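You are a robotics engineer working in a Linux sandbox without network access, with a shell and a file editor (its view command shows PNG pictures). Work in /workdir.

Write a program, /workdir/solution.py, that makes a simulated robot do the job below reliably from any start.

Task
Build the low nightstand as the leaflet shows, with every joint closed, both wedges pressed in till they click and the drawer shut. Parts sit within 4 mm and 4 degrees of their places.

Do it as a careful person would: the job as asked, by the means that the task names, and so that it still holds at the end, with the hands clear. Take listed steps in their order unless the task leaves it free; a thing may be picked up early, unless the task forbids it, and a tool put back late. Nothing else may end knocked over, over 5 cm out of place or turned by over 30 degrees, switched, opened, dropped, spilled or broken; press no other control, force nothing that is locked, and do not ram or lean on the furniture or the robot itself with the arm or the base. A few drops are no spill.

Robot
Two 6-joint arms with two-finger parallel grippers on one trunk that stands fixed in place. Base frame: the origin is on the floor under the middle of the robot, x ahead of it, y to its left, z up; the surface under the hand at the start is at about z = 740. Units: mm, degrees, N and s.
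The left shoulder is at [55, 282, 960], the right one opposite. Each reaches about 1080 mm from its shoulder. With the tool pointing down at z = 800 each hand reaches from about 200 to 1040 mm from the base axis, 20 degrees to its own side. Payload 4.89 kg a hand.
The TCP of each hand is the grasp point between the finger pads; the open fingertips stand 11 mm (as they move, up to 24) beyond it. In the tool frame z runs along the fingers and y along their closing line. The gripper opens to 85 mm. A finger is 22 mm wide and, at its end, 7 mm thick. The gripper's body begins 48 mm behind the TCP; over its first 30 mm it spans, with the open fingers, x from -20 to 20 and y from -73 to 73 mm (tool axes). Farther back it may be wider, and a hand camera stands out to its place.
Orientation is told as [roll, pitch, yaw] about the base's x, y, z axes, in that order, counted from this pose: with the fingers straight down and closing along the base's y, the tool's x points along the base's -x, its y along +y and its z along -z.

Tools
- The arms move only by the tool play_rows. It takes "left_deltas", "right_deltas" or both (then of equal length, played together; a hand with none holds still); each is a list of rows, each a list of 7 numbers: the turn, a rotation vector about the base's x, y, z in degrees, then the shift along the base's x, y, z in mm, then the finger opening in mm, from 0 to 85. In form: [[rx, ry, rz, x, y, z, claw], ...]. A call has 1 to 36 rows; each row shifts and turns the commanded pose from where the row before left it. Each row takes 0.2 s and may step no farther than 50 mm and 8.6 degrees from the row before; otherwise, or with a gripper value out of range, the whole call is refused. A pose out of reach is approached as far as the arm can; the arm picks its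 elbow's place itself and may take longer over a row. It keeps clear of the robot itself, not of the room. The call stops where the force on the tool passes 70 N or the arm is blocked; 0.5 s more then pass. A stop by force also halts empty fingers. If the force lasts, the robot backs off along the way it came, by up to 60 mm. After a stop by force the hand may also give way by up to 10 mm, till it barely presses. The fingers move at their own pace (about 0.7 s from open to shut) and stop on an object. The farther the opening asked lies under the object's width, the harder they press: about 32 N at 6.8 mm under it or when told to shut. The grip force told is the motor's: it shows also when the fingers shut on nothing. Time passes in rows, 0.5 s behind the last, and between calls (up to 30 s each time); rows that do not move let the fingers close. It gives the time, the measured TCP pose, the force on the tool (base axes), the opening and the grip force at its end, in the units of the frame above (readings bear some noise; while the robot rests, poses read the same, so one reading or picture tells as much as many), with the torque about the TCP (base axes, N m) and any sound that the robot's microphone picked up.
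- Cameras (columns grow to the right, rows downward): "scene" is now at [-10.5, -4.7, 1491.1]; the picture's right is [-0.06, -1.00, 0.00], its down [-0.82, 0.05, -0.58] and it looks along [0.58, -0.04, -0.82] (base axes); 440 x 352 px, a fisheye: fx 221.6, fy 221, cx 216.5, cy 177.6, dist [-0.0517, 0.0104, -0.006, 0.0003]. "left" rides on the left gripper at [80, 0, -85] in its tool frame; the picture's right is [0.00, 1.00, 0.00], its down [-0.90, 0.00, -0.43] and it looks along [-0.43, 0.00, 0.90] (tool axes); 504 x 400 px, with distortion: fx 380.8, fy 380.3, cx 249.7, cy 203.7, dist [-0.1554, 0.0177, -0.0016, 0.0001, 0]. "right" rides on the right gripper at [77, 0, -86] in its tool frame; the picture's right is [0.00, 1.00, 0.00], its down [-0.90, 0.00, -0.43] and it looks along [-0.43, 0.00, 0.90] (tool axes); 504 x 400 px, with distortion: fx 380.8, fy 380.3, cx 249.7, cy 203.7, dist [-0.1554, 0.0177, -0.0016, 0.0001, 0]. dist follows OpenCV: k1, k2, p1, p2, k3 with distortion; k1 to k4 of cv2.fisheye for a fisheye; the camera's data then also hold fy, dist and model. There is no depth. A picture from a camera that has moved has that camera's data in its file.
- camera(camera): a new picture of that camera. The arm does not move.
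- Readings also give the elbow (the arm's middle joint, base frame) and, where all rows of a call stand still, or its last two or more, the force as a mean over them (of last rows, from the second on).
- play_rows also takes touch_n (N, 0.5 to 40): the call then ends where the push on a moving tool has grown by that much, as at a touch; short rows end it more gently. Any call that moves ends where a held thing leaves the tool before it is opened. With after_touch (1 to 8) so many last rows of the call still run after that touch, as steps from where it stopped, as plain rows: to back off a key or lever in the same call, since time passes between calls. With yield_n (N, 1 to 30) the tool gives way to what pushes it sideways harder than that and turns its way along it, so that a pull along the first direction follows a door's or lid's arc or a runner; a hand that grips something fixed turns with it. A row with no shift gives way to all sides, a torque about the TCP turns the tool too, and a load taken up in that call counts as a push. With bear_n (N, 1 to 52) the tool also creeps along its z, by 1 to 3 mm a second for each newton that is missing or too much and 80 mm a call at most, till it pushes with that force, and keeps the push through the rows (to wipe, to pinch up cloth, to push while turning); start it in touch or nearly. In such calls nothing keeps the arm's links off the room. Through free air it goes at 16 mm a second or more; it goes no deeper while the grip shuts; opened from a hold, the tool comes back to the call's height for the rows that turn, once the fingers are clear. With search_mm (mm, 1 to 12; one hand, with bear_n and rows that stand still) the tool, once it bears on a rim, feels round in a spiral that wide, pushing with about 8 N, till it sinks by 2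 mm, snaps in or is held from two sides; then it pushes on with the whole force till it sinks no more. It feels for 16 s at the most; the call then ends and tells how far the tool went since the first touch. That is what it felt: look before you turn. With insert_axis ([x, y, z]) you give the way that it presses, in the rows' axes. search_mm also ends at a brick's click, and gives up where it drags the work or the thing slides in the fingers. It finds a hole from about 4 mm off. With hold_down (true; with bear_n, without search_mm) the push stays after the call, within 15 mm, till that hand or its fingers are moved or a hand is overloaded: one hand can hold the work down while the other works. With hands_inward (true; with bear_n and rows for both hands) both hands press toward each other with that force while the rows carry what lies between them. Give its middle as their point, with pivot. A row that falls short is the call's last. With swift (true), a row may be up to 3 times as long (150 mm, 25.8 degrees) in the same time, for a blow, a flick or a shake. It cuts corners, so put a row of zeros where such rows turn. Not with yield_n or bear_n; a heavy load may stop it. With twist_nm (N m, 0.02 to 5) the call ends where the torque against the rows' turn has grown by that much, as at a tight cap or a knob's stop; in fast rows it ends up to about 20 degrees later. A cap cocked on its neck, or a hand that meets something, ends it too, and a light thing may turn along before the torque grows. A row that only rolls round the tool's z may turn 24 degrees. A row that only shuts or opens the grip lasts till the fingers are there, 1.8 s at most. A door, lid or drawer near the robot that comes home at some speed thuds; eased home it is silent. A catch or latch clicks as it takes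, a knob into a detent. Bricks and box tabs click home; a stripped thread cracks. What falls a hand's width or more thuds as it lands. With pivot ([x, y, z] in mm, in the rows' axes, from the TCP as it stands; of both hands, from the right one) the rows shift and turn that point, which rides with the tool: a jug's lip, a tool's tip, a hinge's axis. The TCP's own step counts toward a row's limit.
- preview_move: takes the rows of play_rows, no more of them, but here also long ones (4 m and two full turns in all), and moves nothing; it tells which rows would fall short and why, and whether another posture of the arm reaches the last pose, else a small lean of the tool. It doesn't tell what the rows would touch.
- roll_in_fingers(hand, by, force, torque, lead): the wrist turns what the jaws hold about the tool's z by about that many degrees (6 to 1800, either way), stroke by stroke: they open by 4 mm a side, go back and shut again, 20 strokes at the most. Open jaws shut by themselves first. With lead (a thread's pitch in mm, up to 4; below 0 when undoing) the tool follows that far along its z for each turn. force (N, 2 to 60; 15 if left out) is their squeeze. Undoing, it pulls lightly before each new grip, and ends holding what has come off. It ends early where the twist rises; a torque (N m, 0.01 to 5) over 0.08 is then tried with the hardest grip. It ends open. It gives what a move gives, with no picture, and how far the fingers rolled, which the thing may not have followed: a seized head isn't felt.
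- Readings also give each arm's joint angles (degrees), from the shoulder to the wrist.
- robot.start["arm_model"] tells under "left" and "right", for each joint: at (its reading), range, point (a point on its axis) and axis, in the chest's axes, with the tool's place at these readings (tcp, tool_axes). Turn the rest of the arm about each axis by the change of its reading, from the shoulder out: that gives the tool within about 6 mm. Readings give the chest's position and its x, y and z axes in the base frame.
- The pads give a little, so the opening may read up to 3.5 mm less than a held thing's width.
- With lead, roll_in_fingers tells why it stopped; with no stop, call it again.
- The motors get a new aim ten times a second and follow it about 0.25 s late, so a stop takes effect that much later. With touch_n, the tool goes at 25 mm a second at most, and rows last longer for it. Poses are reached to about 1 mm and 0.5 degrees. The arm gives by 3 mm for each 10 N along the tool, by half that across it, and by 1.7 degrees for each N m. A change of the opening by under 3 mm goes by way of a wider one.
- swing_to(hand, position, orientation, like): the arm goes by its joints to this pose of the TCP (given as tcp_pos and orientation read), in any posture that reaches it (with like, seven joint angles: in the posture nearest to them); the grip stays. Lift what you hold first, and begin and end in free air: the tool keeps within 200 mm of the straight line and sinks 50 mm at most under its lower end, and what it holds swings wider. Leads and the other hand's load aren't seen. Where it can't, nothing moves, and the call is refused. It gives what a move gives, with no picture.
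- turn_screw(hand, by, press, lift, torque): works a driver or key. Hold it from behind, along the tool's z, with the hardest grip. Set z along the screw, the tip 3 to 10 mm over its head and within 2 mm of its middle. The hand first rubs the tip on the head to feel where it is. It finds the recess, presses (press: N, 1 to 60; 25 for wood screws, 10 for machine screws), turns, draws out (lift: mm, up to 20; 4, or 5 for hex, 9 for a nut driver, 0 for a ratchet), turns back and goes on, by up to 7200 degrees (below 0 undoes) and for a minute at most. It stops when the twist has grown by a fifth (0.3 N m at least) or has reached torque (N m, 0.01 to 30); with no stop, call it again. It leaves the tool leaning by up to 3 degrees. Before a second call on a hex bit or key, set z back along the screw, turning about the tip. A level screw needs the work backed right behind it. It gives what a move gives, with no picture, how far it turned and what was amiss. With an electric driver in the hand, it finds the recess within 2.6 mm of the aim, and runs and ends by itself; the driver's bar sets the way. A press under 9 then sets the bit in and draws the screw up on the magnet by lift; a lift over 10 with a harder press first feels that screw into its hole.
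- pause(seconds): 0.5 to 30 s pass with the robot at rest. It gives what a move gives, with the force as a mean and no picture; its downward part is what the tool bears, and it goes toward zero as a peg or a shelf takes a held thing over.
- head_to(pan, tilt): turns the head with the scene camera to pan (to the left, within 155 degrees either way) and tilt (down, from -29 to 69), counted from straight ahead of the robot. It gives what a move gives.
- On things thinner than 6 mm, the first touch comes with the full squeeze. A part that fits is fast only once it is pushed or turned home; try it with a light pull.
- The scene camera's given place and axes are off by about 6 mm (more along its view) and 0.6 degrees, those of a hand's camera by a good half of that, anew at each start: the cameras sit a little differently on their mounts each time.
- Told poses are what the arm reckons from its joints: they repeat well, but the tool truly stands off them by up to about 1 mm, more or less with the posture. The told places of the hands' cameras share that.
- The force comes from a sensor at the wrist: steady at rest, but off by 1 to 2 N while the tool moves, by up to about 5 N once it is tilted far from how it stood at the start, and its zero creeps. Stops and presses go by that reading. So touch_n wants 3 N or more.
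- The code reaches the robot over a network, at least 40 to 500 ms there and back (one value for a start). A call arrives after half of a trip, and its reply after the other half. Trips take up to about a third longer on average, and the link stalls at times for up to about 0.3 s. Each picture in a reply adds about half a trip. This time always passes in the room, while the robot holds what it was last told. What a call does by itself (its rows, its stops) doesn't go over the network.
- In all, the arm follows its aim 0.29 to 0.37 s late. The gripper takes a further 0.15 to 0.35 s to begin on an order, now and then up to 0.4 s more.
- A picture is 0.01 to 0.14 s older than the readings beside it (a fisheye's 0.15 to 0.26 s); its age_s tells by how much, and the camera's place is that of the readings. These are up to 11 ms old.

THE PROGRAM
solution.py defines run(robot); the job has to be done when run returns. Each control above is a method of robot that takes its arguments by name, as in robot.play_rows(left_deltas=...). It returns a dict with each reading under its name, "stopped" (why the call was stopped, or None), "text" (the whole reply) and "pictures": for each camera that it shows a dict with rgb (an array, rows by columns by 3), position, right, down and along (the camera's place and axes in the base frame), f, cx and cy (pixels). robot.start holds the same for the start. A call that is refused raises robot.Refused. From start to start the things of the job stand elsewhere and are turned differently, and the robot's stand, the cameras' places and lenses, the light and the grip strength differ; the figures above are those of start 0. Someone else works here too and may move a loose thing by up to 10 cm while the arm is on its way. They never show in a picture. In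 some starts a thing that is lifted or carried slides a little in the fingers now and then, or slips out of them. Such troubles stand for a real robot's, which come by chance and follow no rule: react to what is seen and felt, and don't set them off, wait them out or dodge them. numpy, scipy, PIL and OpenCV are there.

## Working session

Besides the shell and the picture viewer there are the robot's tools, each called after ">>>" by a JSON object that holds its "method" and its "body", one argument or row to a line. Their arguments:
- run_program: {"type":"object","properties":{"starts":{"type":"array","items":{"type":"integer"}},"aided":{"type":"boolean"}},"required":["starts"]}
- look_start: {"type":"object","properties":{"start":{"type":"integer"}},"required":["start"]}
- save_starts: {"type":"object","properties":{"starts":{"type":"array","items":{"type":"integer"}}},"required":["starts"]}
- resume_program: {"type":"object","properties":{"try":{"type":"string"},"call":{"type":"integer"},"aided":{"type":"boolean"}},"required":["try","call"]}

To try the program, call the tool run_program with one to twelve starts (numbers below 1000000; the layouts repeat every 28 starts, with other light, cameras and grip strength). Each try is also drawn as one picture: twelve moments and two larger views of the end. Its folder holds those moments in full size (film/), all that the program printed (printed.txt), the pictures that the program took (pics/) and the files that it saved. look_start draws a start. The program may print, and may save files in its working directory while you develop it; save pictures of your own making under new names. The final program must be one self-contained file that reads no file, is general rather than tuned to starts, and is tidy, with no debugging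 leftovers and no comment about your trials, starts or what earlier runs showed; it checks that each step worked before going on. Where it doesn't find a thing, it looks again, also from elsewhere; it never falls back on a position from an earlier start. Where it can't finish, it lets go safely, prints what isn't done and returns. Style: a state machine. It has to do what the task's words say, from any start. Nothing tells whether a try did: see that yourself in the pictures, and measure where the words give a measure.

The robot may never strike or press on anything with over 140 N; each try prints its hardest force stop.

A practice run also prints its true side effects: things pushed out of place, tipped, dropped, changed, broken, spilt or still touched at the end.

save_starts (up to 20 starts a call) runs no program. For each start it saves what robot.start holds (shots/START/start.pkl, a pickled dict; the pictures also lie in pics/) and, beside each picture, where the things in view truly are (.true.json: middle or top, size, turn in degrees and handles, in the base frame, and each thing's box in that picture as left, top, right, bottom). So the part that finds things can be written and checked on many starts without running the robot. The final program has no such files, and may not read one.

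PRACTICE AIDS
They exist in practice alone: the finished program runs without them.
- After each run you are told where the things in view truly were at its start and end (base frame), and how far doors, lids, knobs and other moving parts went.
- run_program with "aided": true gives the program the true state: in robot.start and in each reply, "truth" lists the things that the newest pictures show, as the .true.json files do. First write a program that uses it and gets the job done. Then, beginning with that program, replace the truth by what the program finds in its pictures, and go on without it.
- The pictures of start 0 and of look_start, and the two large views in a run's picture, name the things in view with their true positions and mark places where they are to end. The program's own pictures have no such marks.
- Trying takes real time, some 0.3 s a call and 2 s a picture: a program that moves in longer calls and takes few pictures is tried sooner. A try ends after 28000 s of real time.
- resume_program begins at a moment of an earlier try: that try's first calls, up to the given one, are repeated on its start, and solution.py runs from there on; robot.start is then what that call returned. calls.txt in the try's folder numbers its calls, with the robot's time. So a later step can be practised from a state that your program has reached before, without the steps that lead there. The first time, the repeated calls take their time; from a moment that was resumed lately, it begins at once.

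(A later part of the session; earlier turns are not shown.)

```bash
cd /workdir; cat src/g_grasps.py src/h_planning.py
```

```text
# ---------------------------------------------------------------------------
# Grasps
# ---------------------------------------------------------------------------
DENSITY = 7.3e-6      # N/mm3
PAD_TWIST = 230.0     # N mm that the whole pads hold about their closing line
BACK_OFF, LIFT = 66.0, 40.0
FINGER_GAP = 8.0      # the least that the fingers are opened beyond a part's width


class Grasps:
    """Tool poses in a part's frame, from clamps: (closing axis, box whose two faces the pads press)."""

    def __init__(self, shape, clamps, spacing, farthest=65.0, least_cover=0.3):
        self.shape, self.clamps = shape, [(axis, np.sort(np.reshape(box, (3, 2)))) for axis, box in clamps]
        found = [self._from_clamp(*clamp, spacing, farthest, least_cover) for clamp in self.clamps]
        self.poses, self.widths, self.covers, self.twists = [np.concatenate(column) for column in zip(*found)]
        self.margins = np.full(len(self.poses), 2.5)

    def _contacts(self, poses, axis, box):
        """The share of the pads that lies on a clamp, and a vector that, dotted with the upward direction
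        in the part's frame, gives the share of their hold that the part's weight takes up by twisting."""
        tip = tip_reach(np.ptp(box[axis]))
        pad = np.array([(x * PAD_WIDTH, 0, tip - z * PAD_LENGTH, 1)
                        for x in np.linspace(-0.42, 0.42, 6) for z in np.linspace(0.04, 0.96, 13)])
        points = (poses @ pad.T)[:, :3]
        touching = ((points > box[:, :1]) & (points < box[:, 1:])).all(1, keepdims=True) + 1e-6
        covers, centres = touching.mean((1, 2)), (points * touching).sum(2) / touching.sum(2)
        moments = np.cross(poses[:, :3, 1], self.shape.centroid - centres) * DENSITY * self.shape.volume
        return covers, moments / (PAD_TWIST * np.sqrt(np.maximum(covers, 0.1)))[:, None]

    def _from_clamp(self, axis, box, spacing, farthest, least_cover):
        width = float(np.ptp(box[axis]))
        b, c = np.delete(np.eye(3), axis, 0)
        grid = [np.unique(np.clip(middle + np.arange(-20, 21) * step, low + 3, high - 3))
                for middle, step, (low, high) in zip(self.shape.centroid, spacing, box)]
        grid[axis] = [box[axis].mean()]
        spots = np.array(list(itertools.product(*grid)))
        spots = spots[norm(np.delete(spots - self.shape.centroid, axis, 1), axis=1) <= farthest]
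        poses = np.array([frame(np.column_stack([np.cross(y, z), y, z]), spot - (tip_reach(width) - 9) * z)
                          for z in [np.cos(a) * b + np.sin(a) * c for a in np.radians(np.arange(0, 360, 15))]
                          for y in (np.cross(b, c), np.cross(c, b)) for spot in spots])
        covers, twists = self._contacts(poses, axis, box)
        keep = covers >= least_cover
        part = Solids.of(self.shape, np.eye(4))
        for spare, back, least in ((1, 0, 0.0), (FINGER_GAP, 0, 2.0), (FINGER_GAP, 20, 2.0), (FINGER_GAP, 45, 2.0)):
            tools = poses[keep] @ shift(z=-back)
            hand, camera = [Solids.of(shape, tools) for shape in (hand_shape(round(width + spare)), CAMERA_SHAPE)]
            keep[keep] = (hand.clearance(part, 3) >= least) & (camera.clearance(part, 8) >= 6)
        return poses[keep], np.full(keep.sum(), width), covers[keep], twists[keep]

    def with_held(self, part):
        """These grasps and, as the last, the very one in which the part is held."""
        pose, extended = inv(part.local)[None], copy.copy(self)
        contacts = [self._contacts(pose, axis, box) for axis, box in self.clamps if abs(pose[0, axis, 1]) > 0.7]
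        covers, twists = max(contacts, key=lambda contact: contact[0][0])
        for name, last in zip(("poses", "widths", "covers", "twists", "margins"),
                              (pose, [part.clamped], covers, twists, [0.0])):
            setattr(extended, name, np.concatenate([getattr(self, name), last]))
        return extended

    @property
    def flaws(self):
        """The cost that each grasp has wherever it is used."""
        return 2 * (1 - self.covers) + np.minimum(norm(self.twists, axis=1), 1) ** 2

    def reach_costs(self, arm, chosen, poses):
        """The joint angles and a cost for each of the part's poses and each chosen grasp, whatever is in the way."""
        joints, slack = arm.joints((poses[:, None] @ self.poses[chosen]).reshape(-1, 4, 4))
        slack, strain = slack.reshape(len(poses), -1), np.abs(poses[:, 2, :3] @ self.twists[chosen].T)
        margins = self.margins[chosen]
        costs = np.maximum(14 - slack, 0) / 7 + 2 * strain ** 2
        costs[(slack < margins - 1) | (strain > 0.9 - 0.1 * margins)] = np.inf
        return joints.reshape(len(poses), -1, 6), costs

    def costs(self, arm, among, poses, obstacles):
        """For each grasp among those marked, the cost of holding the part so at all of the poses and of
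        letting go at the first; infinite where that cannot be done."""
        chosen, out = np.flatnonzero(among), np.full(len(among), np.inf)
        if not len(chosen):
            return out
        joints, costs = self.reach_costs(arm, chosen, np.array(poses))
        backed, slack = arm.joints(poses[0] @ self.poses[chosen] @ shift(z=-BACK_OFF))
        joints, costs = np.concatenate([joints, backed[None]]), costs.max(0)
        costs[(slack < 0) | (np.ptp(joints, axis=0).max(1) > 90)] = np.inf
        for width, (stage, at) in itertools.product(np.unique(self.widths[chosen]), enumerate(joints)):
            rows = np.flatnonzero(np.isfinite(costs) & (self.widths[chosen] == width))
            if len(rows):
                gaps = Space(arm, obstacles, width + FINGER_GAP * (stage in (0, len(poses)))).clearance(at[rows], 10)
                if stage < len(poses):
                    own = Solids.joined(arm.links(at[rows])).clearance(Solids.of(self.shape, poses[stage]), 15)
                    gaps = np.minimum(gaps, own - 5)
                costs[rows] += np.where(gaps < self.margins[chosen[rows]], np.inf, (10 - gaps) ** 2 / 50 / (1 + stage))
        out[chosen] = costs
        return out


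ARM_CLAMPS = [(1, (-60, 15, -17, 17, 0, 28)), (1, (-140, -60, -17, 9, 0, 28)), (1, (-216, -140, -17, 17, 0, 28)),
              (2, (-211, -20, -1, 17, -10, 28))]


@functools.lru_cache(None)
def grasps_of(shape):
    if shape is POST:
        return Grasps(shape, [(axis, (-15, 15, -17, 17, 0, 270)) for axis in (0, 1)], (6, 7, 12), 75, 0.4)
    if shape is BOARD:
        return Grasps(shape, [(0, shape.boxes[0])], (1, 12, 9), 115)
    if shape in (RIGHT_ARM, LEFT_ARM):
        axes, boxes = zip(*ARM_CLAMPS)
        return Grasps(shape, list(zip(axes, boxes if shape is RIGHT_ARM else mirrored(boxes))), (6, 3, 3), 62)
    if shape is WEDGE:
        return Grasps(shape, [(axis, (-3, 3, -9.5, 9.5, 0, 34)) for axis in (0, 1)], (9, 6, 3), least_cover=0.12)
    if shape is PANEL:
        return Grasps(shape, [(2, shape.boxes[0])], (10, 15, 1), 116, 0.8)
    return Grasps(shape, [(0, (-18, 0, -150, 150, 0, 99.5))], (1, 8, 6), 60, 0.8)


# ---------------------------------------------------------------------------
# Planning how a part gets into the grasp that its joint needs
# ---------------------------------------------------------------------------
REGRASP_COST = 3.0
Regrasp = collections.namedtuple("Regrasp", "hold station taken")   # taken: the other hand's grasp in a hand-over
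Slide = collections.namedtuple("Slide", "part hand tool by")
HAND_BALLS = np.array([(0, 18, 8, 14), (0, -18, 8, 14), (0, 26, -22, 18), (0, -26, -22, 18), (0, 40, -62, 30),
                       (0, -40, -62, 30), (0, 0, -100, 42), (0, 0, -170, 45), (84, 0, -99, 30)], float)


def best_of(costs):
    """The (hand, grasp) indices of the least cost."""
    return tuple(map(int, np.unravel_index(costs.argmin(), costs.shape)))


class Transfer:
    """The ways to hold one part, as arrays of costs with a row for each hand and a column for each grasp."""

    def __init__(self, bench, part):
        self.bench, self.part, self.held = bench, part, isinstance(part.carrier, Hand)
        self.grasps = grasps_of(part.shape).with_held(part) if self.held else grasps_of(part.shape)
        self.obstacles = bench.solids([part])
        self.any = np.zeros((2, len(self.grasps.poses)))

    def along(self, poses, among):
        """The costs of holding the part at all the poses, for the holds whose cost so far is finite."""
        return np.array([self.grasps.costs(hand.arm, np.isfinite(row), poses, self.obstacles)
                         + hand.misgivings(poses[-1] @ self.grasps.poses)
                         for hand, row in zip(self.bench.hands, among)])

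    def lifting(self, pose, among):
        return self.along([pose, moved(pose, LIFT * Z)], among)

    def rolling(self, pose):
        """The costs of holds in which the wrist has to roll the long way round to bring the part to a pose."""
        rolls = [[hand.arm.joints(end @ self.grasps.poses)[0][:, 5] for hand in self.bench.hands] for end in (self.part.pose, pose)]
        return (np.abs(np.subtract(*rolls)) > 190) * (0.3 + norm(self.grasps.twists, axis=1))

    def later(self, stations):
        """Where the part, put at these stations, will be when it is taken again."""
        return stations

    lifting_later = lifting

    def present(self):
        """The holds that are to be had without a regrasp."""
        if not self.held:
            return self.lifting(self.part.pose, self.any) + self.grasps.flaws
        holds = self.any + np.inf
        holds[self.bench.hands.index(self.part.carrier), -1] = self.grasps.flaws[-1]
        return holds

    def _clear(self, poses, least, obstacles=None):
        return Solids.of(self.part.shape, poses).clearance(obstacles or self.obstacles, least + 1) >= least

    def resting_places(self):
        """Poses in which the part could be put down, on the table or on the base."""
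        shape, random, count = self.part.shape, np.random.default_rng(1), 14000
        spots = np.column_stack([random.uniform(TABLE.low[0] + 45, 980, count),
                                 random.uniform(TABLE.low[1] + 80, TABLE.high[1] - 80, count), np.full(count, TABLE_Z)])
        spots[:1000] = place(self.bench.base.pose, random.uniform(-1, 1, (1000, 3)) * (70, 90, 0) + BASE.high[2] * Z)
        rests = np.array([shape.lying(rotation, np.zeros(3)) for rotation, steadiness in shape.rests if steadiness > 14])
        poses = np.tile(np.eye(4), (count, 1, 1))
        poses[:, :3, :3], poses[:, :3, 3] = turn(np.outer(random.uniform(0, 360, count), Z)), spots
        poses = poses @ rests[random.integers(len(rests), size=count)]
        return poses[(spots[:, 0] > TABLE.low[0] + 40) & self._clear(shift(z=14) @ poses, 12)]

    def meeting_places(self):
        """Poses over the table in which the part could pass from hand to hand."""
        random, count = np.random.default_rng(2), 2500
        rotations = (turn(np.outer(random.uniform(0, 90, count), Z)) @ turn(np.outer(random.choice([0, 0, 30, 45], count), Y))
                     @ Rotation.create_group("O").as_matrix()[random.integers(24, size=count)])
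        poses = np.tile(np.eye(4), (count, 1, 1))
        poses[:, :3, :3] = rotations
        poses[:, :3, 3] = (random.uniform((TABLE.low[0] + 90, -200, TABLE_Z + 130), (900, 150, TABLE_Z + 320), (count, 3))
                           - rotations @ self.part.shape.centroid)
        return poses[self._clear(poses, 30)]

    def _bounds(self, stations, holds, resting):
        """For each station and hand, about the least that one of the holds costs there."""
        bounds, random = np.full((len(stations), 2), np.inf), np.random.default_rng(3)
        for side, hand in enumerate(self.bench.hands):
            chosen = np.flatnonzero(np.isfinite(holds[side]))
            chosen = chosen[np.argsort(holds[side, chosen] + random.uniform(0, 2.5, len(chosen)))[:160]]
            for rows in np.array_split(np.arange(len(stations)), len(stations) // 600 + 1) if len(chosen) else ():
                joints, costs = self.grasps.reach_costs(hand.arm, chosen, stations[rows])
                if resting:
                    reached = np.isfinite(costs)
                    wrists = hand.arm.wrists(joints[reached])
                    low = (wrists[..., 2] < TABLE_Z + np.array([63, 46])) & (wrists[..., 0] > TABLE.low[0] - 50)
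                    costs[reached] += np.where(low.any(1), np.inf, 0)
                    costs[self._lowest(stations[rows], chosen) < 2] = np.inf
                bounds[rows, side] = (costs + holds[side, chosen]).min(1)
        return bounds

    def _lowest(self, stations, chosen):
        """How far the hand stays above the surface on which the part rests."""
        ups, which = np.unique(stations[:, 2, :3].round(4), axis=0, return_inverse=True)
        lowest = np.zeros((len(ups), len(chosen)))
        for column, grasp in enumerate(chosen):
            hand = np.vstack([hand_shape(round(self.grasps.widths[grasp] + FINGER_GAP)).corners, CAMERA_SHAPE.corners])
            lowest[:, column] = (place(self.grasps.poses[grasp], hand) @ ups.T).min(0)
        return (lowest - (self.part.shape.corners @ ups.T).min(0)[:, None])[which.ravel()]

    def _by_setting_down(self, station, holds, wanted):
        before = holds + self.lifting(station, holds)
        if np.isfinite(before).any():
            yield best_of(before), before.min() + self.lifting_later(station, wanted)

    def _by_handing_over(self, station, holds, wanted):
        grasps, before = self.grasps, holds + self.along([station], holds)
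        after = self.along([station], wanted + before.min(1)[::-1, None])
        for side, giver in enumerate(self.bench.hands):
            given, taken = np.flatnonzero(np.isfinite(before[side])), np.flatnonzero(np.isfinite(after[1 - side]))
            if not len(given) or not len(taken):
                continue
            balls = [(grasps.poses[rows, :3, :3] @ HAND_BALLS[:, :3].T + grasps.poses[rows, :3, 3:]).astype(np.float32)
                     for rows in (given, taken)]
            overlap = np.array([(HAND_BALLS[:, 3] + HAND_BALLS[:, 3:] - norm(ball[:, :, None] - balls[1][:, :, None],
                                                                         axis=1)).max((1, 2)) for ball in balls[0]])
            pairs = before[side, given, None] + (after + wanted)[1 - side, taken] + 0.2 * np.maximum(overlap + 8, 0)
            joints = giver.other.arm.joints(station @ grasps.poses[taken])[0]
            for grasp in given[np.argsort(pairs.min(1))[:2]]:
                body = giver.solids(giver.arm.joints((station @ grasps.poses[grasp])[None])[0][0],
                                    grasps.widths[grasp] + FINGER_GAP)
                gaps = Space(giver.other.arm, body, grasps.widths[taken].max() + FINGER_GAP).clearance(joints, 25)
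                costs = self.any + np.inf
                costs[1 - side, taken] = (before[side, grasp] + after[1 - side, taken]
                                          + np.where(gaps < 6, np.inf, (25 - gaps) ** 2 / 300))
                yield (side, int(grasp)), costs

    def regrasps(self, holds, wanted, widely=False, kinds=(True, False)):
        """The costs of the wanted holds that one regrasp leads to, and for each that regrasp.
        Either the best is sought, or widely for many."""
        reached, moves, wanted = self.any + np.inf, {}, wanted + self.grasps.flaws
        if self.held:
            wanted[:, -1] = np.inf
        for resting in kinds:
            stations = self.resting_places if resting else self.meeting_places
            detours = REGRASP_COST + norm(stations[:, :3, :3] @ self.part.shape.middle + stations[:, :3, 3]
                                          - self.part.middle, axis=1) / 800
            before, after = self._bounds(stations, holds, resting), self._bounds(self.later(stations), wanted, resting)
            bounds = detours + (before.min(1) + after.min(1) if resting else (before + after[:, ::-1]).min(1))
            order = np.argsort(bounds + np.random.default_rng(4).uniform(0, 6 if widely else 0.8, len(bounds)))
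            found = 0
            for at in order[np.isfinite(bounds[order])][:150]:
                way = self._by_setting_down if resting else self._by_handing_over
                for hold, costs in way(stations[at], holds, wanted):
                    costs = costs + detours[at] + self.grasps.flaws
                    for key in map(tuple, np.argwhere(costs < reached).tolist()):
                        moves[key] = Regrasp(hold, stations[at], None if resting else key[1])
                    reached, found = np.minimum(reached, costs), found + np.isfinite(costs).any()
                if found >= (30 if widely else 12):
                    break
        return reached, moves

    def first_step(self, wanted):
        """The hold to begin with and the regrasp to follow it, with no station if none is needed.
        None if two regrasps do not lead to a wanted hold."""
        holds = self.present()
        if not np.isfinite(holds).any() or not np.isfinite(wanted).any():
            return None
        step, cost = Regrasp(best_of(holds + wanted), None, None), (holds + wanted).min()
        if cost > holds.min() + (wanted + self.grasps.flaws).min() + REGRASP_COST + 1:
            once, moves = self.regrasps(holds, wanted)
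            if (once + wanted).min() < cost:
                step, cost = moves[best_of(once + wanted)], (once + wanted).min()
        if not np.isfinite(cost):
            some = np.random.default_rng(5).random(self.any.shape) < 700 / self.any.shape[1]
            once, moves = self.regrasps(holds, np.where(some, 0, np.inf), True)
            twice, later = self.regrasps(once, wanted)
            step = moves[later[best_of(twice + wanted)].hold] if later else None
        return step

    def slide_cost(self, by):
        """The cost of lifting the part after it is slid; if that cannot be done, the nearer the better."""
        lifting = (self.lifting(moved(self.part.pose, by), self.any) + self.grasps.flaws).min()
        return min(lifting + norm(by) / 300, 30 + by[0] / 50 if by[0] < 0 else np.inf)


# ---------------------------------------------------------------------------
# Planning work with the shut fingertips
# ---------------------------------------------------------------------------
def fingertips_on(bench, part, spot, inward, by):
    """The best (hand, tool pose) with the shut fingertips just short of a spot of the part, from which they can
    push inward and go by the shift; None if there is none."""
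    across = unit(np.cross(inward, [0.6, 0.8, 0.1]))
    pointings = [(0, inward)] + [(lean, turn(inward * azimuth) @ turn(across * lean) @ inward)
                                 for lean in (12, 24, 36, 46) for azimuth in range(0, 360, 30)]
    leans = np.repeat([lean for lean, _ in pointings], 12)
    tools = np.array([tool_along(spot - (8 + lean / 5) * inward, pointing, across) @ spin(Z, roll) @ shift(z=-tip_reach(0))
                      for lean, pointing in pointings for roll in range(0, 360, 30)])
    stages = [(tools, ()), (tools @ shift(z=-BACK_OFF), ())]
    stages += [(shift(*(share * by + 8 * inward)) @ tools, [part]) for share in np.linspace(0, 1, int(norm(by) / 35) + 2)]
    costs = np.array([leans / 10 + hand.misgivings(tools) + np.zeros(len(tools)) for hand in bench.hands])
    for (row, hand), (poses, without) in itertools.product(zip(costs, bench.hands), stages):
        live = np.flatnonzero(np.isfinite(row))
        if len(live):
            gaps = Space(hand.arm, bench.solids(without), 0).tool_clearance(poses[live], 12)
            slack = hand.arm.joints(poses[live])[1]
            row[live] += np.where((gaps < 3) | (slack < 3), np.inf, ((12 - gaps) / 6 + (25 - slack).clip(0) / 8) / len(stages))
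    side, best = best_of(costs)
    return (bench.hands[side], tools[best]) if np.isfinite(costs).any() else None


def top_spot(part, near):
    """A spot where fingertips from above meet the part's top, near a given point."""
    steps, levels = np.arange(-30, 31, 3.0), np.unique(part.corners[:, 2].round()) - 1
    columns = np.stack(np.meshgrid(*(near[:2, None] + steps), levels, indexing="ij"), -1)
    filled = part.shape.distance(place(inv(part.pose), columns.reshape(-1, 3))).reshape(columns.shape[:3]) < 0
    tops = (columns[..., 2] * filled).max(2).astype(np.float32)
    highest = (tops >= cv2.dilate(tops, np.ones((9, 9)))) & (tops > 0)
    merits = cv2.GaussianBlur(highest.astype(np.float32), (0, 0), 2) - np.hypot(steps, steps[:, None]) / 100
    i, j = best_of(np.where(highest, -merits, np.inf))
    return np.array([*columns[i, j, 0, :2], tops[i, j] + 1])


def best_slide(bench, part, cost_of):
    """The way to slide a part over the table, by the shift of the least cost; None if there is none."""
    obstacles, centroid, choices = bench.solids([part]), place(part.pose, part.shape.centroid), []
    for angle, length in itertools.product(range(0, 360, 15), (30, 50, 75, 105, 150, 210)):
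        by = turn(Z * angle) @ (length * X)
        poses = np.array([moved(part.pose, share * by + 15 * Z) for share in np.linspace(0, 1, 6)])
        gaps = Solids.of(part.shape, poses).clearance(obstacles, 12)
        if gaps.min() > gaps[0] - 1 and (np.abs(centroid + by - TABLE.middle) < (TABLE.high - TABLE.low) / 2 - 65)[:2].all():
            choices.append((cost_of(by), by))
    for cost, by in sorted(choices, key=lambda choice: choice[0])[:12]:
        found = np.isfinite(cost) and fingertips_on(bench, part, top_spot(part, centroid), -Z, by)
        if found:
            return Slide(part, *found, by)
    return None


def cost_with_base_slid(transfer, joint, by):
    """The cost of a joint once the bare base has been slid by so much."""
    base, before = transfer.bench.base, transfer.bench.base.pose
    base.pose = moved(before, by)
    cost = joint.costs(Transfer(transfer.bench, transfer.part), transfer.any).min()
    base.pose = before
    return cost + norm(by) / 100


# ---------------------------------------------------------------------------
# Planning how the base is towed to where the arms reach all of the nightstand
# ---------------------------------------------------------------------------
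POST_SITE = shift(TABLE.low[0] + 192, -305, TABLE_Z) @ spin(Z, -24)   # for the second post
SITE = shift(TABLE.low[0] + 128, -315, TABLE_Z) @ spin(Z, -87)        # for all that follows
RAIL = [(x, y, 0) for x in (0, 110) for y in (-116, 116)]             # points of the base that must stay on the table
TOWING_GIVE = 4.0      # degrees by which the post's joint and the hand give before the base turns
FRICTION_ARM = 165.0   # the torque that turns the base on the table, over the force that slides it (mm)


def off_site(post, site):
    """How far the base with this post is from a site, as a share of what the work there allows."""
    distance, angle = gap(post.pose, site @ post.local)
    return max(distance / 8, gap(post.carrier.pose, site)[1] / 3.5)


def towing_torques(poses, post):
    """For each step between poses of the base its length, and the torque on the post over the sliding force (mm)."""
    steps = np.diff([(*pose[:2, 3], np.radians(heading(pose)) * FRICTION_ARM) for pose in poses], axis=0)
    levers, lengths = (poses[1:, :3, :3] + poses[:-1, :3, :3]) @ post.local[:3, 3] / 2, norm(steps, axis=1) + 0.1
    return lengths, (FRICTION_ARM * steps[:, 2] - levers[:, 0] * steps[:, 1] + levers[:, 1] * steps[:, 0]) / lengths


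def towing_path(bench, post, start, site):
    """Poses of the base on a short and free way to a site, with little torque on the post."""
    ends = np.array([(*pose[:2, 3], heading(pose)) for pose in (start, site)])
    fixed = Solids.joined([Solids.of(thing.shape, thing.pose) for thing in bench.things if thing.shape in (RACK, WEDGE_BLOCK)])

    def poses_of(inner):
        return np.array([shift(x, y, TABLE_Z) @ spin(Z, angle) for x, y, angle in [ends[0], *inner.reshape(-1, 3), ends[1]]])

    def misfits(inner):
        poses = poses_of(inner)
        lengths, torques = towing_torques(poses, post)
        gaps = Solids.of(BASE, poses).clearance(fixed, 22)
        overhangs = [TABLE.low[0] + 15 - place(pose, RAIL)[:, 0].min() for pose in poses]
        return np.concatenate([torques * np.sqrt(lengths) / 1500, lengths / 30, (22 - gaps) / 4, np.clip(overhangs, 0, None) / 3])

    return list(poses_of(least_squares(misfits, np.linspace(*ends, 10)[1:-1].ravel(), max_nfev=40).x))


def rides(poses, shape):
    """Which of the poses have the shape resting on the base rather than on the table."""
    return (poses[..., 2, :3] @ shape.corners.T).min(-1) + poses[..., 2, 3] > TABLE_Z + BASE.high[2] / 2


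def is_in_the_way(part, path):
    """Whether the base would push the part along the path."""
    gaps = Solids.of(BASE, np.array(path)).clearance(Solids.of(part.shape, part.pose), 9)
    return not rides(part.pose, part.shape) and gaps.min() < 8


class Clearing(Transfer):
    """The ways to put a part aside, or on the base, so that this can be towed along a path."""

    def __init__(self, bench, part, path):
        super().__init__(bench, part)
        self.ride = path[-1] @ inv(path[0])
        self.swept = Solids.joined([Solids.of(BASE, pose) for pose in path])
        stations = self.resting_places[norm(self.resting_places[:, :2, 3] - part.pose[:2, 3], axis=1) < 450]
        riding = rides(stations, part.shape)
        free = riding | self._clear(stations, 20, self.swept)
        around = bench.solids([thing for thing in bench.things if thing is part or bench.base in (thing, thing.carrier)])
        for pose in path:
            free[riding] &= self._clear(pose @ inv(path[0]) @ stations[riding], 15, around)
        self.resting_places = stations[free]
        bench.base.pose = path[-1]
        self.afterwards = Transfer(bench, part)
        bench.base.pose = path[0]

    def later(self, stations):
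        return np.where(rides(stations, self.part.shape)[..., None, None], self.ride @ stations, stations)

    def lifting_later(self, pose, among):
        return self.afterwards.lifting(self.later(pose), among)

    def slide_cost(self, by):
        pose = moved(self.part.pose, by)
        if not self._clear(pose[None], 18, self.swept)[0]:
            return np.inf
        return min((self.afterwards.lifting(pose, self.any) + self.grasps.flaws).min(), 5) / 3 + norm(by) / 100

    def aside(self, joint):
        """The hold and the station, if possible one from which the part can go straight to its joint."""
        base, before, holds = self.bench.base, self.bench.base.pose, self.present()
        base.pose = self.ride @ before
        wanted = joint.costs(self.afterwards, self.any).min(0)
        base.pose = before
        for goal in (wanted, self.any):
            once, moves = self.regrasps(holds, goal, kinds=[True])
            if moves:
                return moves[best_of(once + goal)]
        return None


def towing_hold(bench, post, path):
    """The hand and the grasp on the post for towing the base, and the leg of the path for which they serve well."""
    grasps, base, table = grasps_of(POST), bench.base, Solids.of(TABLE, np.eye(4))
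    low = np.where(grasps.poses[:, 2, 3] < 140, grasps.poses[:, 2, 3] / 100, np.inf)
    own = np.array([low + 4 * (1 - grasps.covers) + hand.misgivings(post.pose @ grasps.poses) for hand in bench.hands])
    worst, choices = np.where(np.isfinite(own), 0, np.inf), []
    for count, (pose, before) in enumerate(zip(path, [path[1], *path]), 1):
        base.pose = pose
        for row, hand in zip(worst, bench.hands):
            row[:] = np.maximum(row, grasps.costs(hand.arm, np.isfinite(row), [post.pose], bench.solids([post])))
            row[np.isinf(grasps.costs(hand.arm, np.isfinite(row), [post.pose, before @ post.local], table))] = np.inf
        if count > 1 and np.isfinite(worst).any():
            choices.append(((worst + own).min() - 0.5 * count - 2 * (count == len(path)), count, *best_of(worst + own)))
    base.pose = path[0]
    if not choices:
        raise Trouble("there is no hold by which to tow the base")
    _, count, side, grasp = min(choices)
    return bench.hands[side], grasps.poses[grasp], grasps.widths[grasp], path[:count]
```

```bash
cd /workdir; cat src/d_motion.py; cat dev/hook.py dev/main.py dev/mk.sh; cat dev/env.py
```

```text
# ---------------------------------------------------------------------------
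# Moving the hands
# ---------------------------------------------------------------------------
JOINT_SWEEP = np.array([16.0, 15, 10, 6, 5, 3])   # mm that the hand or its load moves for a degree
SAFE_GAP = 22.0


class Trouble(Exception):
    """A step did not work out."""


class NoWay(Trouble):
    """A pose cannot be got to; nothing has moved."""


class Slipped(Trouble):
    """What a hand held has left it."""

    def __init__(self, hand):
        super().__init__(f"the {hand.load.name} slipped out of the {hand.side} hand")
        self.thing, hand.load = hand.load, None
        self.thing.pass_to(None)


class Space:
    """The room that one arm has among given solids, with a given opening and perhaps a part in its hand."""

    def __init__(self, arm, obstacles, opening, load=None):
        self.arm, self.obstacles, self.load = arm, obstacles, load
        self.hand = hand_shape(round(opening))

    def clearance(self, joints, cap=SAFE_GAP):
        tools = self.arm.tools(joints)
        long, short = self.arm.links(joints)
        front = [Solids.of(self.hand, tools), Solids.of(CAMERA_SHAPE, tools)]
        gaps = []
        if self.load:
            front.append(Solids.of(self.load.shape, tools @ self.load.local))
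            gaps.append(front[-1].clearance(short, cap))
        gaps.append(Solids.joined(front).clearance(long, cap))
        gaps.append(Solids.joined([long, short, *front]).clearance(self.obstacles, cap))
        return np.min(gaps, 0)

    def tool_clearance(self, tools, cap=SAFE_GAP):
        """The clearance at tool poses; far below 0 where they are out of reach."""
        joints, slack = self.arm.joints(np.asarray(tools))
        out = np.full(len(joints), -99.0)
        if (slack > 0).any():
            out[slack > 0] = self.clearance(joints[slack > 0], cap)
        return out

    def burdens(self, joints):
        """How far the load's middle is outside the part of the table that would catch it (mm),
        and what share of the pads' hold its weight takes up."""
        if not self.load:
            return np.zeros((len(joints), 2))
        poses = self.arm.tools(joints) @ self.load.local
        middles = (poses @ np.append(self.load.shape.centroid, 1))[:, :2]
        return np.column_stack([np.maximum(TABLE.low[:2] + 80 - middles, middles - TABLE.high[:2] + 80).max(1).clip(0),
                                np.abs(poses[:, 2, :3] @ self.twist).clip(0.45)])

    def twist(self):
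        return grasps_of(self.load.shape).with_held(self.load).twists[-1]

    def _waypoints(self, start, goal, spread, random):
        """Joint angles a straight step away from the ends, and near and above the direct ways between them."""
        shares = random.uniform(-0.15, 1.15, (350, 1)).clip(0, 1)
        scatter = random.normal(0, 0.6, (350, 6)) * spread * random.uniform(0.1, 1, (350, 1))
        rises = random.uniform(0, 2 * spread, 350)
        nodes = start + shares * (goal - start) + scatter / JOINT_SWEEP
        nodes[:, 1] -= rises / 14
        ends = self.arm.tools(np.array([start, goal]))
        rounds = random.choice([-360, 360], 200) * (abs(goal[5] - start[5]) > 180)
        tools = [moved(blend(*ends, share), by[:3] + rise * Z) for (share,), by, rise in zip(shares[:200], scatter, rises)]
        tools = [frame(turn(Z * share * around) @ tool[:3, :3], tool[:3, 3]) for tool, (share,), around in zip(tools, shares, rounds)]
        nodes = random.permutation(np.vstack([nodes, self.arm.joints(np.array(tools))[0]]))
        retreats = [moved(end, length * unit(way + random.normal(0, spread / 600, 3))) for end in ends
                    for way in (Z, -X, -end[:3, 2], Z - end[:3, 2] - X, Y, -Y) for length in (45, 60 + spread)]
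        nodes = np.vstack([self.arm.joints(np.array(retreats))[0], nodes])
        return nodes[((nodes > JOINT_LOW) & (nodes < JOINT_HIGH)).all(1) & (nodes[:, 2] > 15)]

    def route(self, start, goal):
        """Corners of a free way through joint space, or None: the shortest way through a random roadmap.
        As that grows, ways of few long stretches and of many short ones are favoured by turns."""
        ends = np.array([start, goal])
        end_gaps, burdens = self.clearance(ends), self.burdens(ends).max(0) + (25, 0.15)

        def free(joints):
            away = norm((joints[:, None] - ends) * JOINT_SWEEP, axis=2)
            needed = (end_gaps - 1.5 + 0.06 * np.maximum(away - 30, 0)).min(1).clip(None, SAFE_GAP - 2)
            return (self.clearance(joints) >= needed) & (self.burdens(joints) <= burdens).all(1)

        def passable(a, b):
            count = int(norm((b - a) * JOINT_SWEEP) / 16) + 2
            steps = np.linspace(a, b, count)
            return free(steps[2::5]).all() and free(steps).all() if count > 8 else free(steps).all()

        if passable(start, goal):
            return ends
        random, nodes, verdicts = np.random.default_rng(0), ends, {(0, 1): False}
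        for spread, toll, power in ((70, 30, 1.3), (140, 2000, 1), (220, 30, 1.9), (300, 2000, 1), (140, 30, 2.5), (220, 30, 3)):
            fresh = self._waypoints(start, goal, spread, random)
            nodes = np.vstack([nodes, fresh[free(fresh)][:70]])
            lengths = np.triu(norm((nodes[:, None] - nodes) * JOINT_SWEEP, axis=2) + toll, 1) ** power
            for edge, verdict in verdicts.items():
                lengths[edge] *= verdict
            for _ in range(120):
                before = dijkstra(lengths, False, 0, return_predecessors=True)[1]
                if before[1] < 0:
                    break
                way = [1]
                while way[-1]:
                    way.append(before[way[-1]])
                for edge in [tuple(sorted(pair)) for pair in zip(way, way[1:])]:
                    if edge not in verdicts:
                        verdicts[edge] = passable(*nodes[list(edge)])
                        lengths[edge] *= verdicts[edge]
                if all(verdicts[tuple(sorted(pair))] for pair in zip(way, way[1:])):
                    corners = [start]
                    while len(way) > 1:
                        way = way[:next(i for i, at in enumerate(way) if i == len(way) - 2 or passable(corners[-1], nodes[at])) + 1]
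                        corners.append(nodes[way[-1]])
                    return np.array(corners)
        return None


class Hand:
    """One arm with its gripper and camera."""

    def __init__(self, bench, side):
        self.bench, self.side, self.arm, self.load = bench, side, Arm(side), None
        self.bias, self.mount_error, self.sightings = np.zeros(3), np.zeros(6), []
        self.read(bench.robot.start)
        self.opening = min(self.width, 85.0)
        self.lens = View(bench.robot.start["pictures"][side])
        self._agree_with(self.lens)
        self.home = tool_at((500, 380, 1130) if side == "left" else (480, -600, 1130))

    def read(self, reply):
        position, angles, joints, width, force = [np.array(reply[f"{self.side}_{name}"], float) for name in (
            "tcp_pos", "orientation", "joint angles", "width", "wrist_force")]
        self.pose = frame(Rotation.from_euler("xyz", angles, degrees=True).as_matrix() @ TOOL_DOWN,
                          position + self.bias)
        self.joints, self.width, self.force = np.delete(joints, 2), float(width), force

    def _agree_with(self, view):
        """Finds the camera's told place on the hand, and the offset between the told places and the readings."""
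        rotation = self.pose[:3, :3]
        self.sightings.append((np.hstack([np.eye(3), rotation]), view.told[:3, 3] - self.pose[:3, 3] + self.bias,
                               rotation.T @ view.told[:3, :3]))
        slopes, offsets, turns = zip(*self.sightings)
        found = np.linalg.lstsq(np.vstack([*slopes, 0.3 * np.eye(3, 6)]), np.concatenate([*offsets, np.zeros(3)]), None)[0]
        self.bias, self.mount = found[:3], frame(Rotation.from_matrix(turns).mean().as_matrix(), found[3:])
        self.pose = view.told @ inv(self.mount)

    @property
    def other(self):
        return self.bench.left if self.side == "right" else self.bench.right

    def solids(self, joints=None, opening=None):
        """The whole arm as an obstacle, as it stands or at the given joint angles."""
        joints = (self.joints if joints is None else joints)[None]
        tools = self.arm.tools(joints)
        shapes = hand_shape(round(self.width if opening is None else opening)), CAMERA_SHAPE
        body = Solids.joined(self.arm.links(joints) + [Solids.of(shape, tools) for shape in shapes])
        return Solids(body.centres[0], body.axes[0], body.halves[0], body.radii[0])

    def screens(self, tool=None):
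        """The hand, and the arm as it stands, as (shape, pose) things that hide others."""
        screens = [(hand_shape(round(self.width), 2.0), self.pose if tool is None else tool)]
        if tool is None:
            links = Solids.joined(self.arm.links(self.joints[None]))
            screens += [(CAMERA_SHAPE, self.pose)] + [
                (Shape([np.outer(half + radius, (-1, 1))]), frame(axes, centre))
                for centre, axes, half, radius in zip(*[column[0, 2:] for column in links.over(1)])]
        return screens

    def space(self, opening=None, without=()):
        obstacles = Solids.joined([self.bench.solids([self.load, *without]), self.other.solids()])
        return Space(self.arm, obstacles, self.width if opening is None else opening, self.load)

    def play(self, poses, opening=None, **options):
        """Plays a row for each pose; tells why it was stopped, if it was."""
        if opening is not None:
            self.opening = float(np.clip(opening, 0, 85))
        rows = [[*map(float, turn_vector(b[:3, :3] @ a[:3, :3].T)), *map(float, b[:3, 3] - a[:3, 3]), self.opening]
                for a, b in zip([self.pose, *poses], poses)]
        for first in range(0, len(rows), 36):
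            stopped = self.bench.call("play_rows", **{self.side + "_deltas": rows[first:first + 36]}, **options)["stopped"]
            if self.load and self.width < max(self.load.held_width - 3.5, self.load.held_width / 2):
                raise Slipped(self)
            if stopped:
                return stopped
        return None

    def follow(self, corners, step=12.0, opening=None, **options):
        """Straight moves from corner to corner, of so many mm a row."""
        poses = []
        for a, b in zip([self.pose, *corners], corners):
            distance, angle = gap(a, b)
            count = max(1, int(np.ceil(max(distance / step, angle / min(8, step / 3)))))
            poses += [blend(a, b, (i + 1) / count) for i in range(count)]
        return self.play(poses, opening, **options)

    def line(self, target, step=12.0, opening=None, **options):
        return self.follow([target], step, opening, **options)

    def glide(self, target, step=12.0, opening=None, **options):
        """A straight move that is to meet nothing."""
        stopped = self.line(target, step, opening, **options)
        if stopped:
            raise Trouble(f"the {self.side} hand was stopped: {stopped}")

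    def grip(self, opening):
        self.play([self.pose], opening)

    def travel(self, target, opening=None):
        """Goes to a pose by a free way, slowly where things are near."""
        goal, slack = self.arm.joints(target[None])
        if slack[0] < -1.5:
            raise NoWay(f"a pose is out of the {self.side} hand's reach")
        space = self.space(max(self.width, opening or 0))
        corners = space.route(self.arm.joints(self.pose[None])[0][0], goal[0]) if space.clearance(goal)[0] > -2 else None
        if corners is None:
            raise NoWay(f"the {self.side} hand has no free way")
        poses = []
        for a, b in zip(corners, corners[1:]):
            joints = np.linspace(a, b, int(norm((b - a) * JOINT_SWEEP) / 4) + 2)
            tools = self.arm.tools(joints)
            shifts = norm(np.diff(tools[:, :3, 3], axis=0), axis=1)
            turns = norm(turn_vector(tools[1:, :3, :3] @ tools[:-1, :3, :3].swapaxes(1, 2)), axis=1)
            pace = np.interp(space.clearance(joints[1:], 50), [5, 50], [0.3, 1]) * (0.75 if self.load else 1)
            rows = np.append(0, np.cumsum(np.maximum(shifts / 46, turns / 8) / pace))
            count = int(np.ceil(rows[-1])) + 1
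            marks = np.linspace(0, rows[-1], count + 1)[1:]
            if count > 2:
                marks = np.interp(np.arange(1, count + 1), [0, 1, count - 1, count], [0, 0.5, rows[-1] - 0.5, rows[-1]])
            poses += list(self.arm.tools(a + np.interp(marks, rows, np.linspace(0, 1, len(rows)))[:, None] * (b - a)))
        stopped = self.play(poses[:-1] + [target], opening)
        if stopped or gap(self.pose, target)[0] > 8:
            raise Trouble(f"the {self.side} hand did not get where it should: {stopped}")

    def approach(self, target, opening=None):
        """Travels to where a piece of work begins, with the other hand out of the way."""
        self.other.park()
        self.bench.attempt = self, target
        self.travel(target, opening)

    def misgivings(self, tools):
        """Costs for tool poses that are like those from which a piece of work has failed."""
        return sum(3.0 * (norm(tools[:, :3, 3] - failed[:3, 3], axis=1) < 85)
                   * ((tools[:, :3, :3] * failed[:3, :3]).sum((1, 2)) > 2.96)
                   for hand, failed in self.bench.failed if hand is self)

    def park(self):
        if not self.load and gap(self.pose, self.home)[0] > 20:
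            self.travel(self.home)

    def retreat(self):
        """Draws back from whatever the hand may be touching."""
        if not self.load and 2 < self.width and self.opening == 0:
            self.grip(self.width + 12)
        ways = [unit(way) for way in (-self.pose[:3, 2], Z, Z - self.pose[:3, 2], -X)]
        gaps = [self.space().tool_clearance([moved(self.pose, length * way) for length in (0, 10, 25, 45)]) for way in ways]
        best = int(np.argmax([row.sum() for row in gaps]))
        if gaps[best][0] < 15 and gaps[best][-1] > gaps[best][0]:
            self.line(moved(self.pose, 45 * ways[best]), 8, touch_n=25)

    def tool_for(self, pose):
        """The tool pose that brings the load to this pose."""
        return pose @ inv(self.load.local)

    def view_from(self, tool):
        """What the camera would have in view with the tool at this pose."""
        view = self.lens.from_pose(tool @ self.mount @ small_move(self.mount_error))
        view.screens = self.screens(tool) + self.other.screens()
        view.spread = ONLOOKER_SPREAD if self.other.load else VIEW_SPREAD
        return view

    def look(self):
        view = View(self.bench.call("camera", camera=self.side)["pictures"][self.side], self)
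        self._agree_with(view)
        view.screens = self.screens(self.pose) + self.other.screens()
        return view

# ---- development aids (never part of the final program) ----
import pickle, time, sys, traceback
np.set_printoptions(suppress=True, linewidth=220, precision=2)
LOG = open('log.txt', 'w', buffering=1)
def log(*a): print(*a, file=LOG)
class Proxy:
    def __init__(s, robot, n=0):
        s._r, s.n, s.start, s.Refused, s.truth, s.t = robot, n, robot.start, robot.Refused, None, 0
    def __getattr__(s, name):
        f = getattr(s._r, name)
        def call(**k):
            t0 = time.time()
            s.n += 1
            try: r = f(**k)
            except s.Refused as e:
                log(s.n, name, 'REFUSED', e); raise
            if r.get('truth'): s.truth = r['truth']
            o = {a: (np.round(b, 2).tolist() if not isinstance(b, (str, bool)) else b) for a, b in k.items() if not a.endswith('_deltas')}
            msg = ''
            for h in ('left', 'right'):
                if h + '_deltas' in k:
                    d = np.array(k[h + '_deltas'])
                    msg += f" {h[0].upper()}x{len(d)} d={d[:, 3:6].sum(0).round(1).tolist()} c={d[-1, 6]:.0f} -> {r[h + '_tcp_pos']} {r[h + '_orientation']} F{r[h + '_wrist_force']} M{r[h + '_moment']} w={r[h + '_width']} g={r[h + '_grip_force']}"
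            extra = [l for l in r['text'].split('\n') if l and not l.startswith(('time', 'left_', 'right_', 'chest', 'head ', 'left joints', 'right joints'))] if name != 'camera' else ''
            s.t = r.get('time', s.t)
            log(f"{s.n} t={s.t} {name if name != 'play_rows' else ''}{o or ''}{msg}", extra or '')
            return r
        return call
class _P(pickle.Pickler):
    def persistent_id(s, o):
        if isinstance(o, Proxy): return 'ROBOT'
        if isinstance(o, (type, Shape)) or type(o).__name__ in ('Kind', 'function'):
            for k, v in globals().items():
                if v is o: return k
class _U(pickle.Unpickler):
    def persistent_load(s, k): return s.robot if k == 'ROBOT' else globals()[k]
def save_state(robot, obj, tag):
    with open(f'state_{robot.n:04d}_{tag}.pkl', 'wb') as f: _P(f).dump(obj)
def load_state(robot, path):
    u = _U(open(path, 'rb')); u.robot = robot
    if robot is not None: robot.n = int(path.split('state_')[1][:4])
    b = u.load(); b.state = State[path.split('state_')[1][5:-4]]
    return b
def pose_text(T):
    return f"{T[:3, 3].round(1).tolist()} rot {turn_vector(T[:3, :3]).round(2).tolist()}"
def upgrade(builder):
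    """bring the pickled state up to date with the source"""
    b = builder.bench; old = {j.name: j for j in builder.joints}; new = leaflet(b)
    for j in new:
        if j.name in old:
            o = old[j.name]; j.part = o.part; j.closed = getattr(o, 'closed', bool(o.part))
            for k in ('presses', 'clicks_before'):
                if hasattr(o, k): setattr(j, k, getattr(o, k))
            if builder.joint is o: builder.joint = j
    builder.joints = new; builder.troubles = []; builder.states = 0
    for o, k, v in [(builder, 'missing', {}), (builder, 'path', None), (b, 'attempt', None), (b, 'failed', []), (b, 'clicks', 0)] + [(t, 'rested', None) for t in b.things]:
        if not hasattr(o, k): setattr(o, k, v)
import os
os.makedirs('ov', exist_ok=True)
def draw(v, things, all_things, sc=2, span=2):
    im = cv2.resize(np.ascontiguousarray(v.rgb[:, :, ::-1]), None, fx=sc, fy=sc, interpolation=cv2.INTER_CUBIC)
    for t in things:
        m = EdgeMatch(v, t, all_things, span)
        for p, o, w in zip(m.pixels, m.offsets, m.weights):
            c = (255, 0, 0) if w < .2 else (0, 255, 0) if abs(o) < .7 else (0, 0, 255)
            cv2.circle(im, tuple(np.round(((p + .5) * sc - .5) * 16).astype(int)), 16, c, -1, cv2.LINE_AA, 4)
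    return np.ascontiguousarray(im[::-1, ::-1])
def rel(a, b):
    d = inv(a) @ b
    return np.r_[d[:3, 3], turn_vector(d[:3, :3])].round(1)
def truth_of(thing):
    ts = [t for t in (ROBOT.truth or []) if thing.name.split()[-1] in t['name']]
    if not ts: return ''
    t = min(ts, key=lambda t: norm(np.array(t['centre']) - thing.middle))
    return f"mine-true {(thing.middle - t['centre']).round(1).tolist()} tilt {t['tilt']}"
_refit = refit
def refit(views, thing, spread, things, guesses=(), enough=1.0):
    before, pivot = thing.pose, pivot_of(thing)
    out = _refit(views, thing, spread, things, guesses, enough)
    log('   FIT', thing.name, len(views), 'n=%d share=%.2f' % out, 'moved', rel(pivot, thing.pose @ inv(before) @ pivot), truth_of(thing))
    cv2.imwrite(f'ov/{ROBOT.n:04d}_{thing.name.split()[-1]}.jpg', np.hstack([draw(v, [thing], things) for v in views[-2:]]))
    return out
_confirm_all = confirm_all
def confirm_all(views, spreads):
    before = {t: (t.pose, pivot_of(t)) for t in spreads}; things = views[0].hand.bench.things
    try: _confirm_all(views, spreads)
    finally:
        for t, (p, v) in before.items():
            log('   ALL', t.name, len(views), 'n=%d share=%.2f' % support(views, [t], things), 'moved', rel(v, t.pose @ inv(p) @ v), truth_of(t))
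        log('   view errors', [v.own_error.round(1).tolist()[:3] for v in views])
        cv2.imwrite(f'ov/{ROBOT.n:04d}_all.jpg', np.hstack([draw(v, list(spreads), things) for v in views]))
_look_into = look_into
def look_into(q, *a):
    d = q.doubt(); t0 = time.process_time(); views = _look_into(q, *a); log('   doubt %.2f -> %.2f with %d views, %.1fs' % (d, q.doubt(), len(views), time.process_time() - t0)); return views
_glide = Hand.glide
def glide(self, *a, **k):
    _glide(self, *a, **k)
    f = sys._getframe(1)
    if f.f_code.co_name == 'align': log('      align', f.f_locals['self'].error(self.load, f.f_locals['by']).round(2).tolist())
Hand.glide = glide
_advance = Builder.advance
def advance(self):
    if self.state.name != 'PLAN':
        g = self.grasps
        if self.state.name not in ('PICK_UP', 'HAND_OVER'): self.grasps = None
        tr = self.troubles
        if self.state.name != 'RECOVER': self.troubles = [(s, Trouble(str(t))) for s, t in tr]
        if self.state.name not in ('PICK_UP', 'HAND_OVER', 'RECOVER'): save_state(ROBOT, self, self.state.name)
        self.grasps = g; self.troubles = tr
    s = self.state; t0 = time.process_time(); miss = list(self.missing)
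    if s.name not in ('CHOOSE', 'PLAN', 'RECOVER'): log('##', ROBOT.n, s.name, self.joint and self.joint.name, 't=%.0f' % ROBOT.t)
    _advance(self)
    if self.state.name == 'RECOVER': log('!! TROUBLE', ROBOT.n, s.name, self.troubles[-1][1])
    if s.name == 'FIND' and miss and self.state.name != 'RECOVER': t = miss[0]; log('   FOUND', t.name, t.middle.round(), truth_of(t), '%.1fs' % (time.process_time() - t0))
    if s.name == 'SURVEY': log([h.mount_error for h in self.bench.hands], [(t.name, t.middle.round().tolist()) for t in self.bench.things])
    if s.name == 'CHECK' and self.joint.part: log('   CHECKED', self.joint.name, self.state.name, self.joint.error(self.joint.part).round(1).tolist(), rel(self.joint.seat, self.joint.part.local))
    if s.name == 'TOW': log('   TOWED', pose_text(self.bench.base.pose))
    if s.name == 'PLAN' and self.state.name == 'SLIDE': log('   STEP SLIDE', self.step.part.name, self.step.by.round(), self.step.tool[:3, 2], '%.1fs' % (time.process_time() - t0))
    if s.name == 'PLAN' and self.state.name != 'RECOVER' and self.step is not None and hasattr(self.step, 'hold'):
        g = self.grasps; i = self.step.hold[1]
        log('   STEP', self.state.name, 'hand', self.step.hold[0], 'w', g.widths[i], 'cover %.2f' % g.covers[i], g.poses[i][:3, 3].round(), g.poses[i][:3, 2], 'station', None if self.step.station is None else place(self.step.station, self.part.shape.centroid).round(), self.step.taken, '%.1fs' % (time.process_time() - t0))
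Builder.advance = advance
def run(robot):
    global ROBOT
    ROBOT = Proxy(robot)
    if RESUME:
        builder = load_state(ROBOT, RESUME)
        if 'left_tcp_pos' in robot.start:
            for h in builder.bench.hands: h.read(robot.start)
        patch(builder)
    else: builder = Builder(ROBOT)
    try:
        while builder.state is not State.END and not until(builder): builder.advance()
        after(builder)
    except Exception:
        log(traceback.format_exc()[-700:]); print('CRASH')
    print('calls', ROBOT.n, 't', ROBOT.t, 'made', sum(j.closed for j in builder.joints))
RESUME = None
def patch(builder): upgrade(builder)
def until(builder): return False
def after(builder): pass
#!/bin/bash
# mk.sh [run-prefix call] [extra python]: dev build, optionally resuming from the last state at that call
cd /workdir; : > /tmp/extra.py
if [ -n "$1" ] && [ "$1" != - ]; then f=$(ls -tr /workdir/runs/$1*/state_$(printf %04d $2)_${4:-}*.pkl | tail -1); echo "RESUME = '$f'" >> /tmp/extra.py; echo $f; fi
[ -n "$3" ] && echo "$3" >> /tmp/extra.py
python dev/build.py dev/hook.py dev/main.py /tmp/extra.py && python -m py_compile solution.py
import sys, os, pickle, glob, json, time
os.environ['OMP_NUM_THREADS'] = '1'
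for _f in sorted(glob.glob('/workdir/src/*.py')):
    exec(compile(open(_f).read(), _f, 'exec'))
np.set_printoptions(suppress=True, linewidth=200, precision=2)
def draw(v, things, all_things=None, sc=2, span=2):
    im = cv2.resize(np.ascontiguousarray(v.rgb[:, :, ::-1]), None, fx=sc, fy=sc, interpolation=cv2.INTER_CUBIC)
    for t in things:
        m = EdgeMatch(v, t, all_things or things, span)
        for p, o, w in zip(m.pixels, m.offsets, m.weights):
            c = (255, 0, 0) if w < .2 else (0, 255, 0) if abs(o) < .7 else (0, 0, 255)
            cv2.circle(im, tuple(np.round(((p + .5) * sc - .5) * 16).astype(int)), 14, c, -1, cv2.LINE_AA, 4)
    return np.ascontiguousarray(im[::-1, ::-1]) if not v.fisheye else im
def mosaic(ims, n, path):
    ims = list(ims)
    while len(ims) % n: ims.append(np.zeros_like(ims[0]))
    cv2.imwrite(path, np.vstack([np.hstack(ims[i:i+n]) for i in range(0, len(ims), n)]))
def load_survey(d):
    start, out = pickle.load(open(f'{d}/survey.pkl', 'rb'))
    class R: pass
    R.start = start
    b = Bench(R); views = []; truth = {}
    for side, reading, r in out:
        h = getattr(b, side)
        for k in b.hands: k.read(reading)
        v = View(r['pictures'][side], h); v.screens = h.screens(h.pose) + h.other.screens(); views.append(v)
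        for t in r.get('truth', []): truth[(t['name'], tuple(t['centre']))] = t
    return b, views, list(truth.values())
def load_view(b, path):
    """a picture of a run as a View of the bench's hand"""
    pic = json.load(open(path.replace('.png', '.json'))); pic['rgb'] = cv2.imread(path)[:, :, ::-1].copy()
    h = b.left if 'left' in os.path.basename(path) else b.right
    v = View(pic, h); v.screens = h.screens(v.told @ inv(h.mount)); return v
_cwd = os.getcwd(); os.chdir('/tmp'); exec(open('/workdir/dev/hook.py').read()); os.chdir(_cwd)
def log(*a): print(*a)
def rel(a, b):
    d = inv(a) @ b
    return np.r_[d[:3, 3], turn_vector(d[:3, :3])].round(2)
def state(run, n, tag=''):
    return load_state(None, sorted(glob.glob(f'/workdir/runs/{run}*/state_{n:04d}_{tag}*.pkl'), key=os.path.getmtime)[-1])
def pic(run, n):
    d = sorted(glob.glob(f'/workdir/runs/{run}*'))[-1]
    calls = [int(l.split()[0]) for l in open(d + '/log.txt') if ' camera{' in l]
    files = sorted([f for f in glob.glob(d + '/pics/*.png') if not os.path.basename(f).startswith('000')], key=lambda f: int(os.path.basename(f).split('_')[0]))
    return files[len(files) - len(calls) + calls.index(n)]
```

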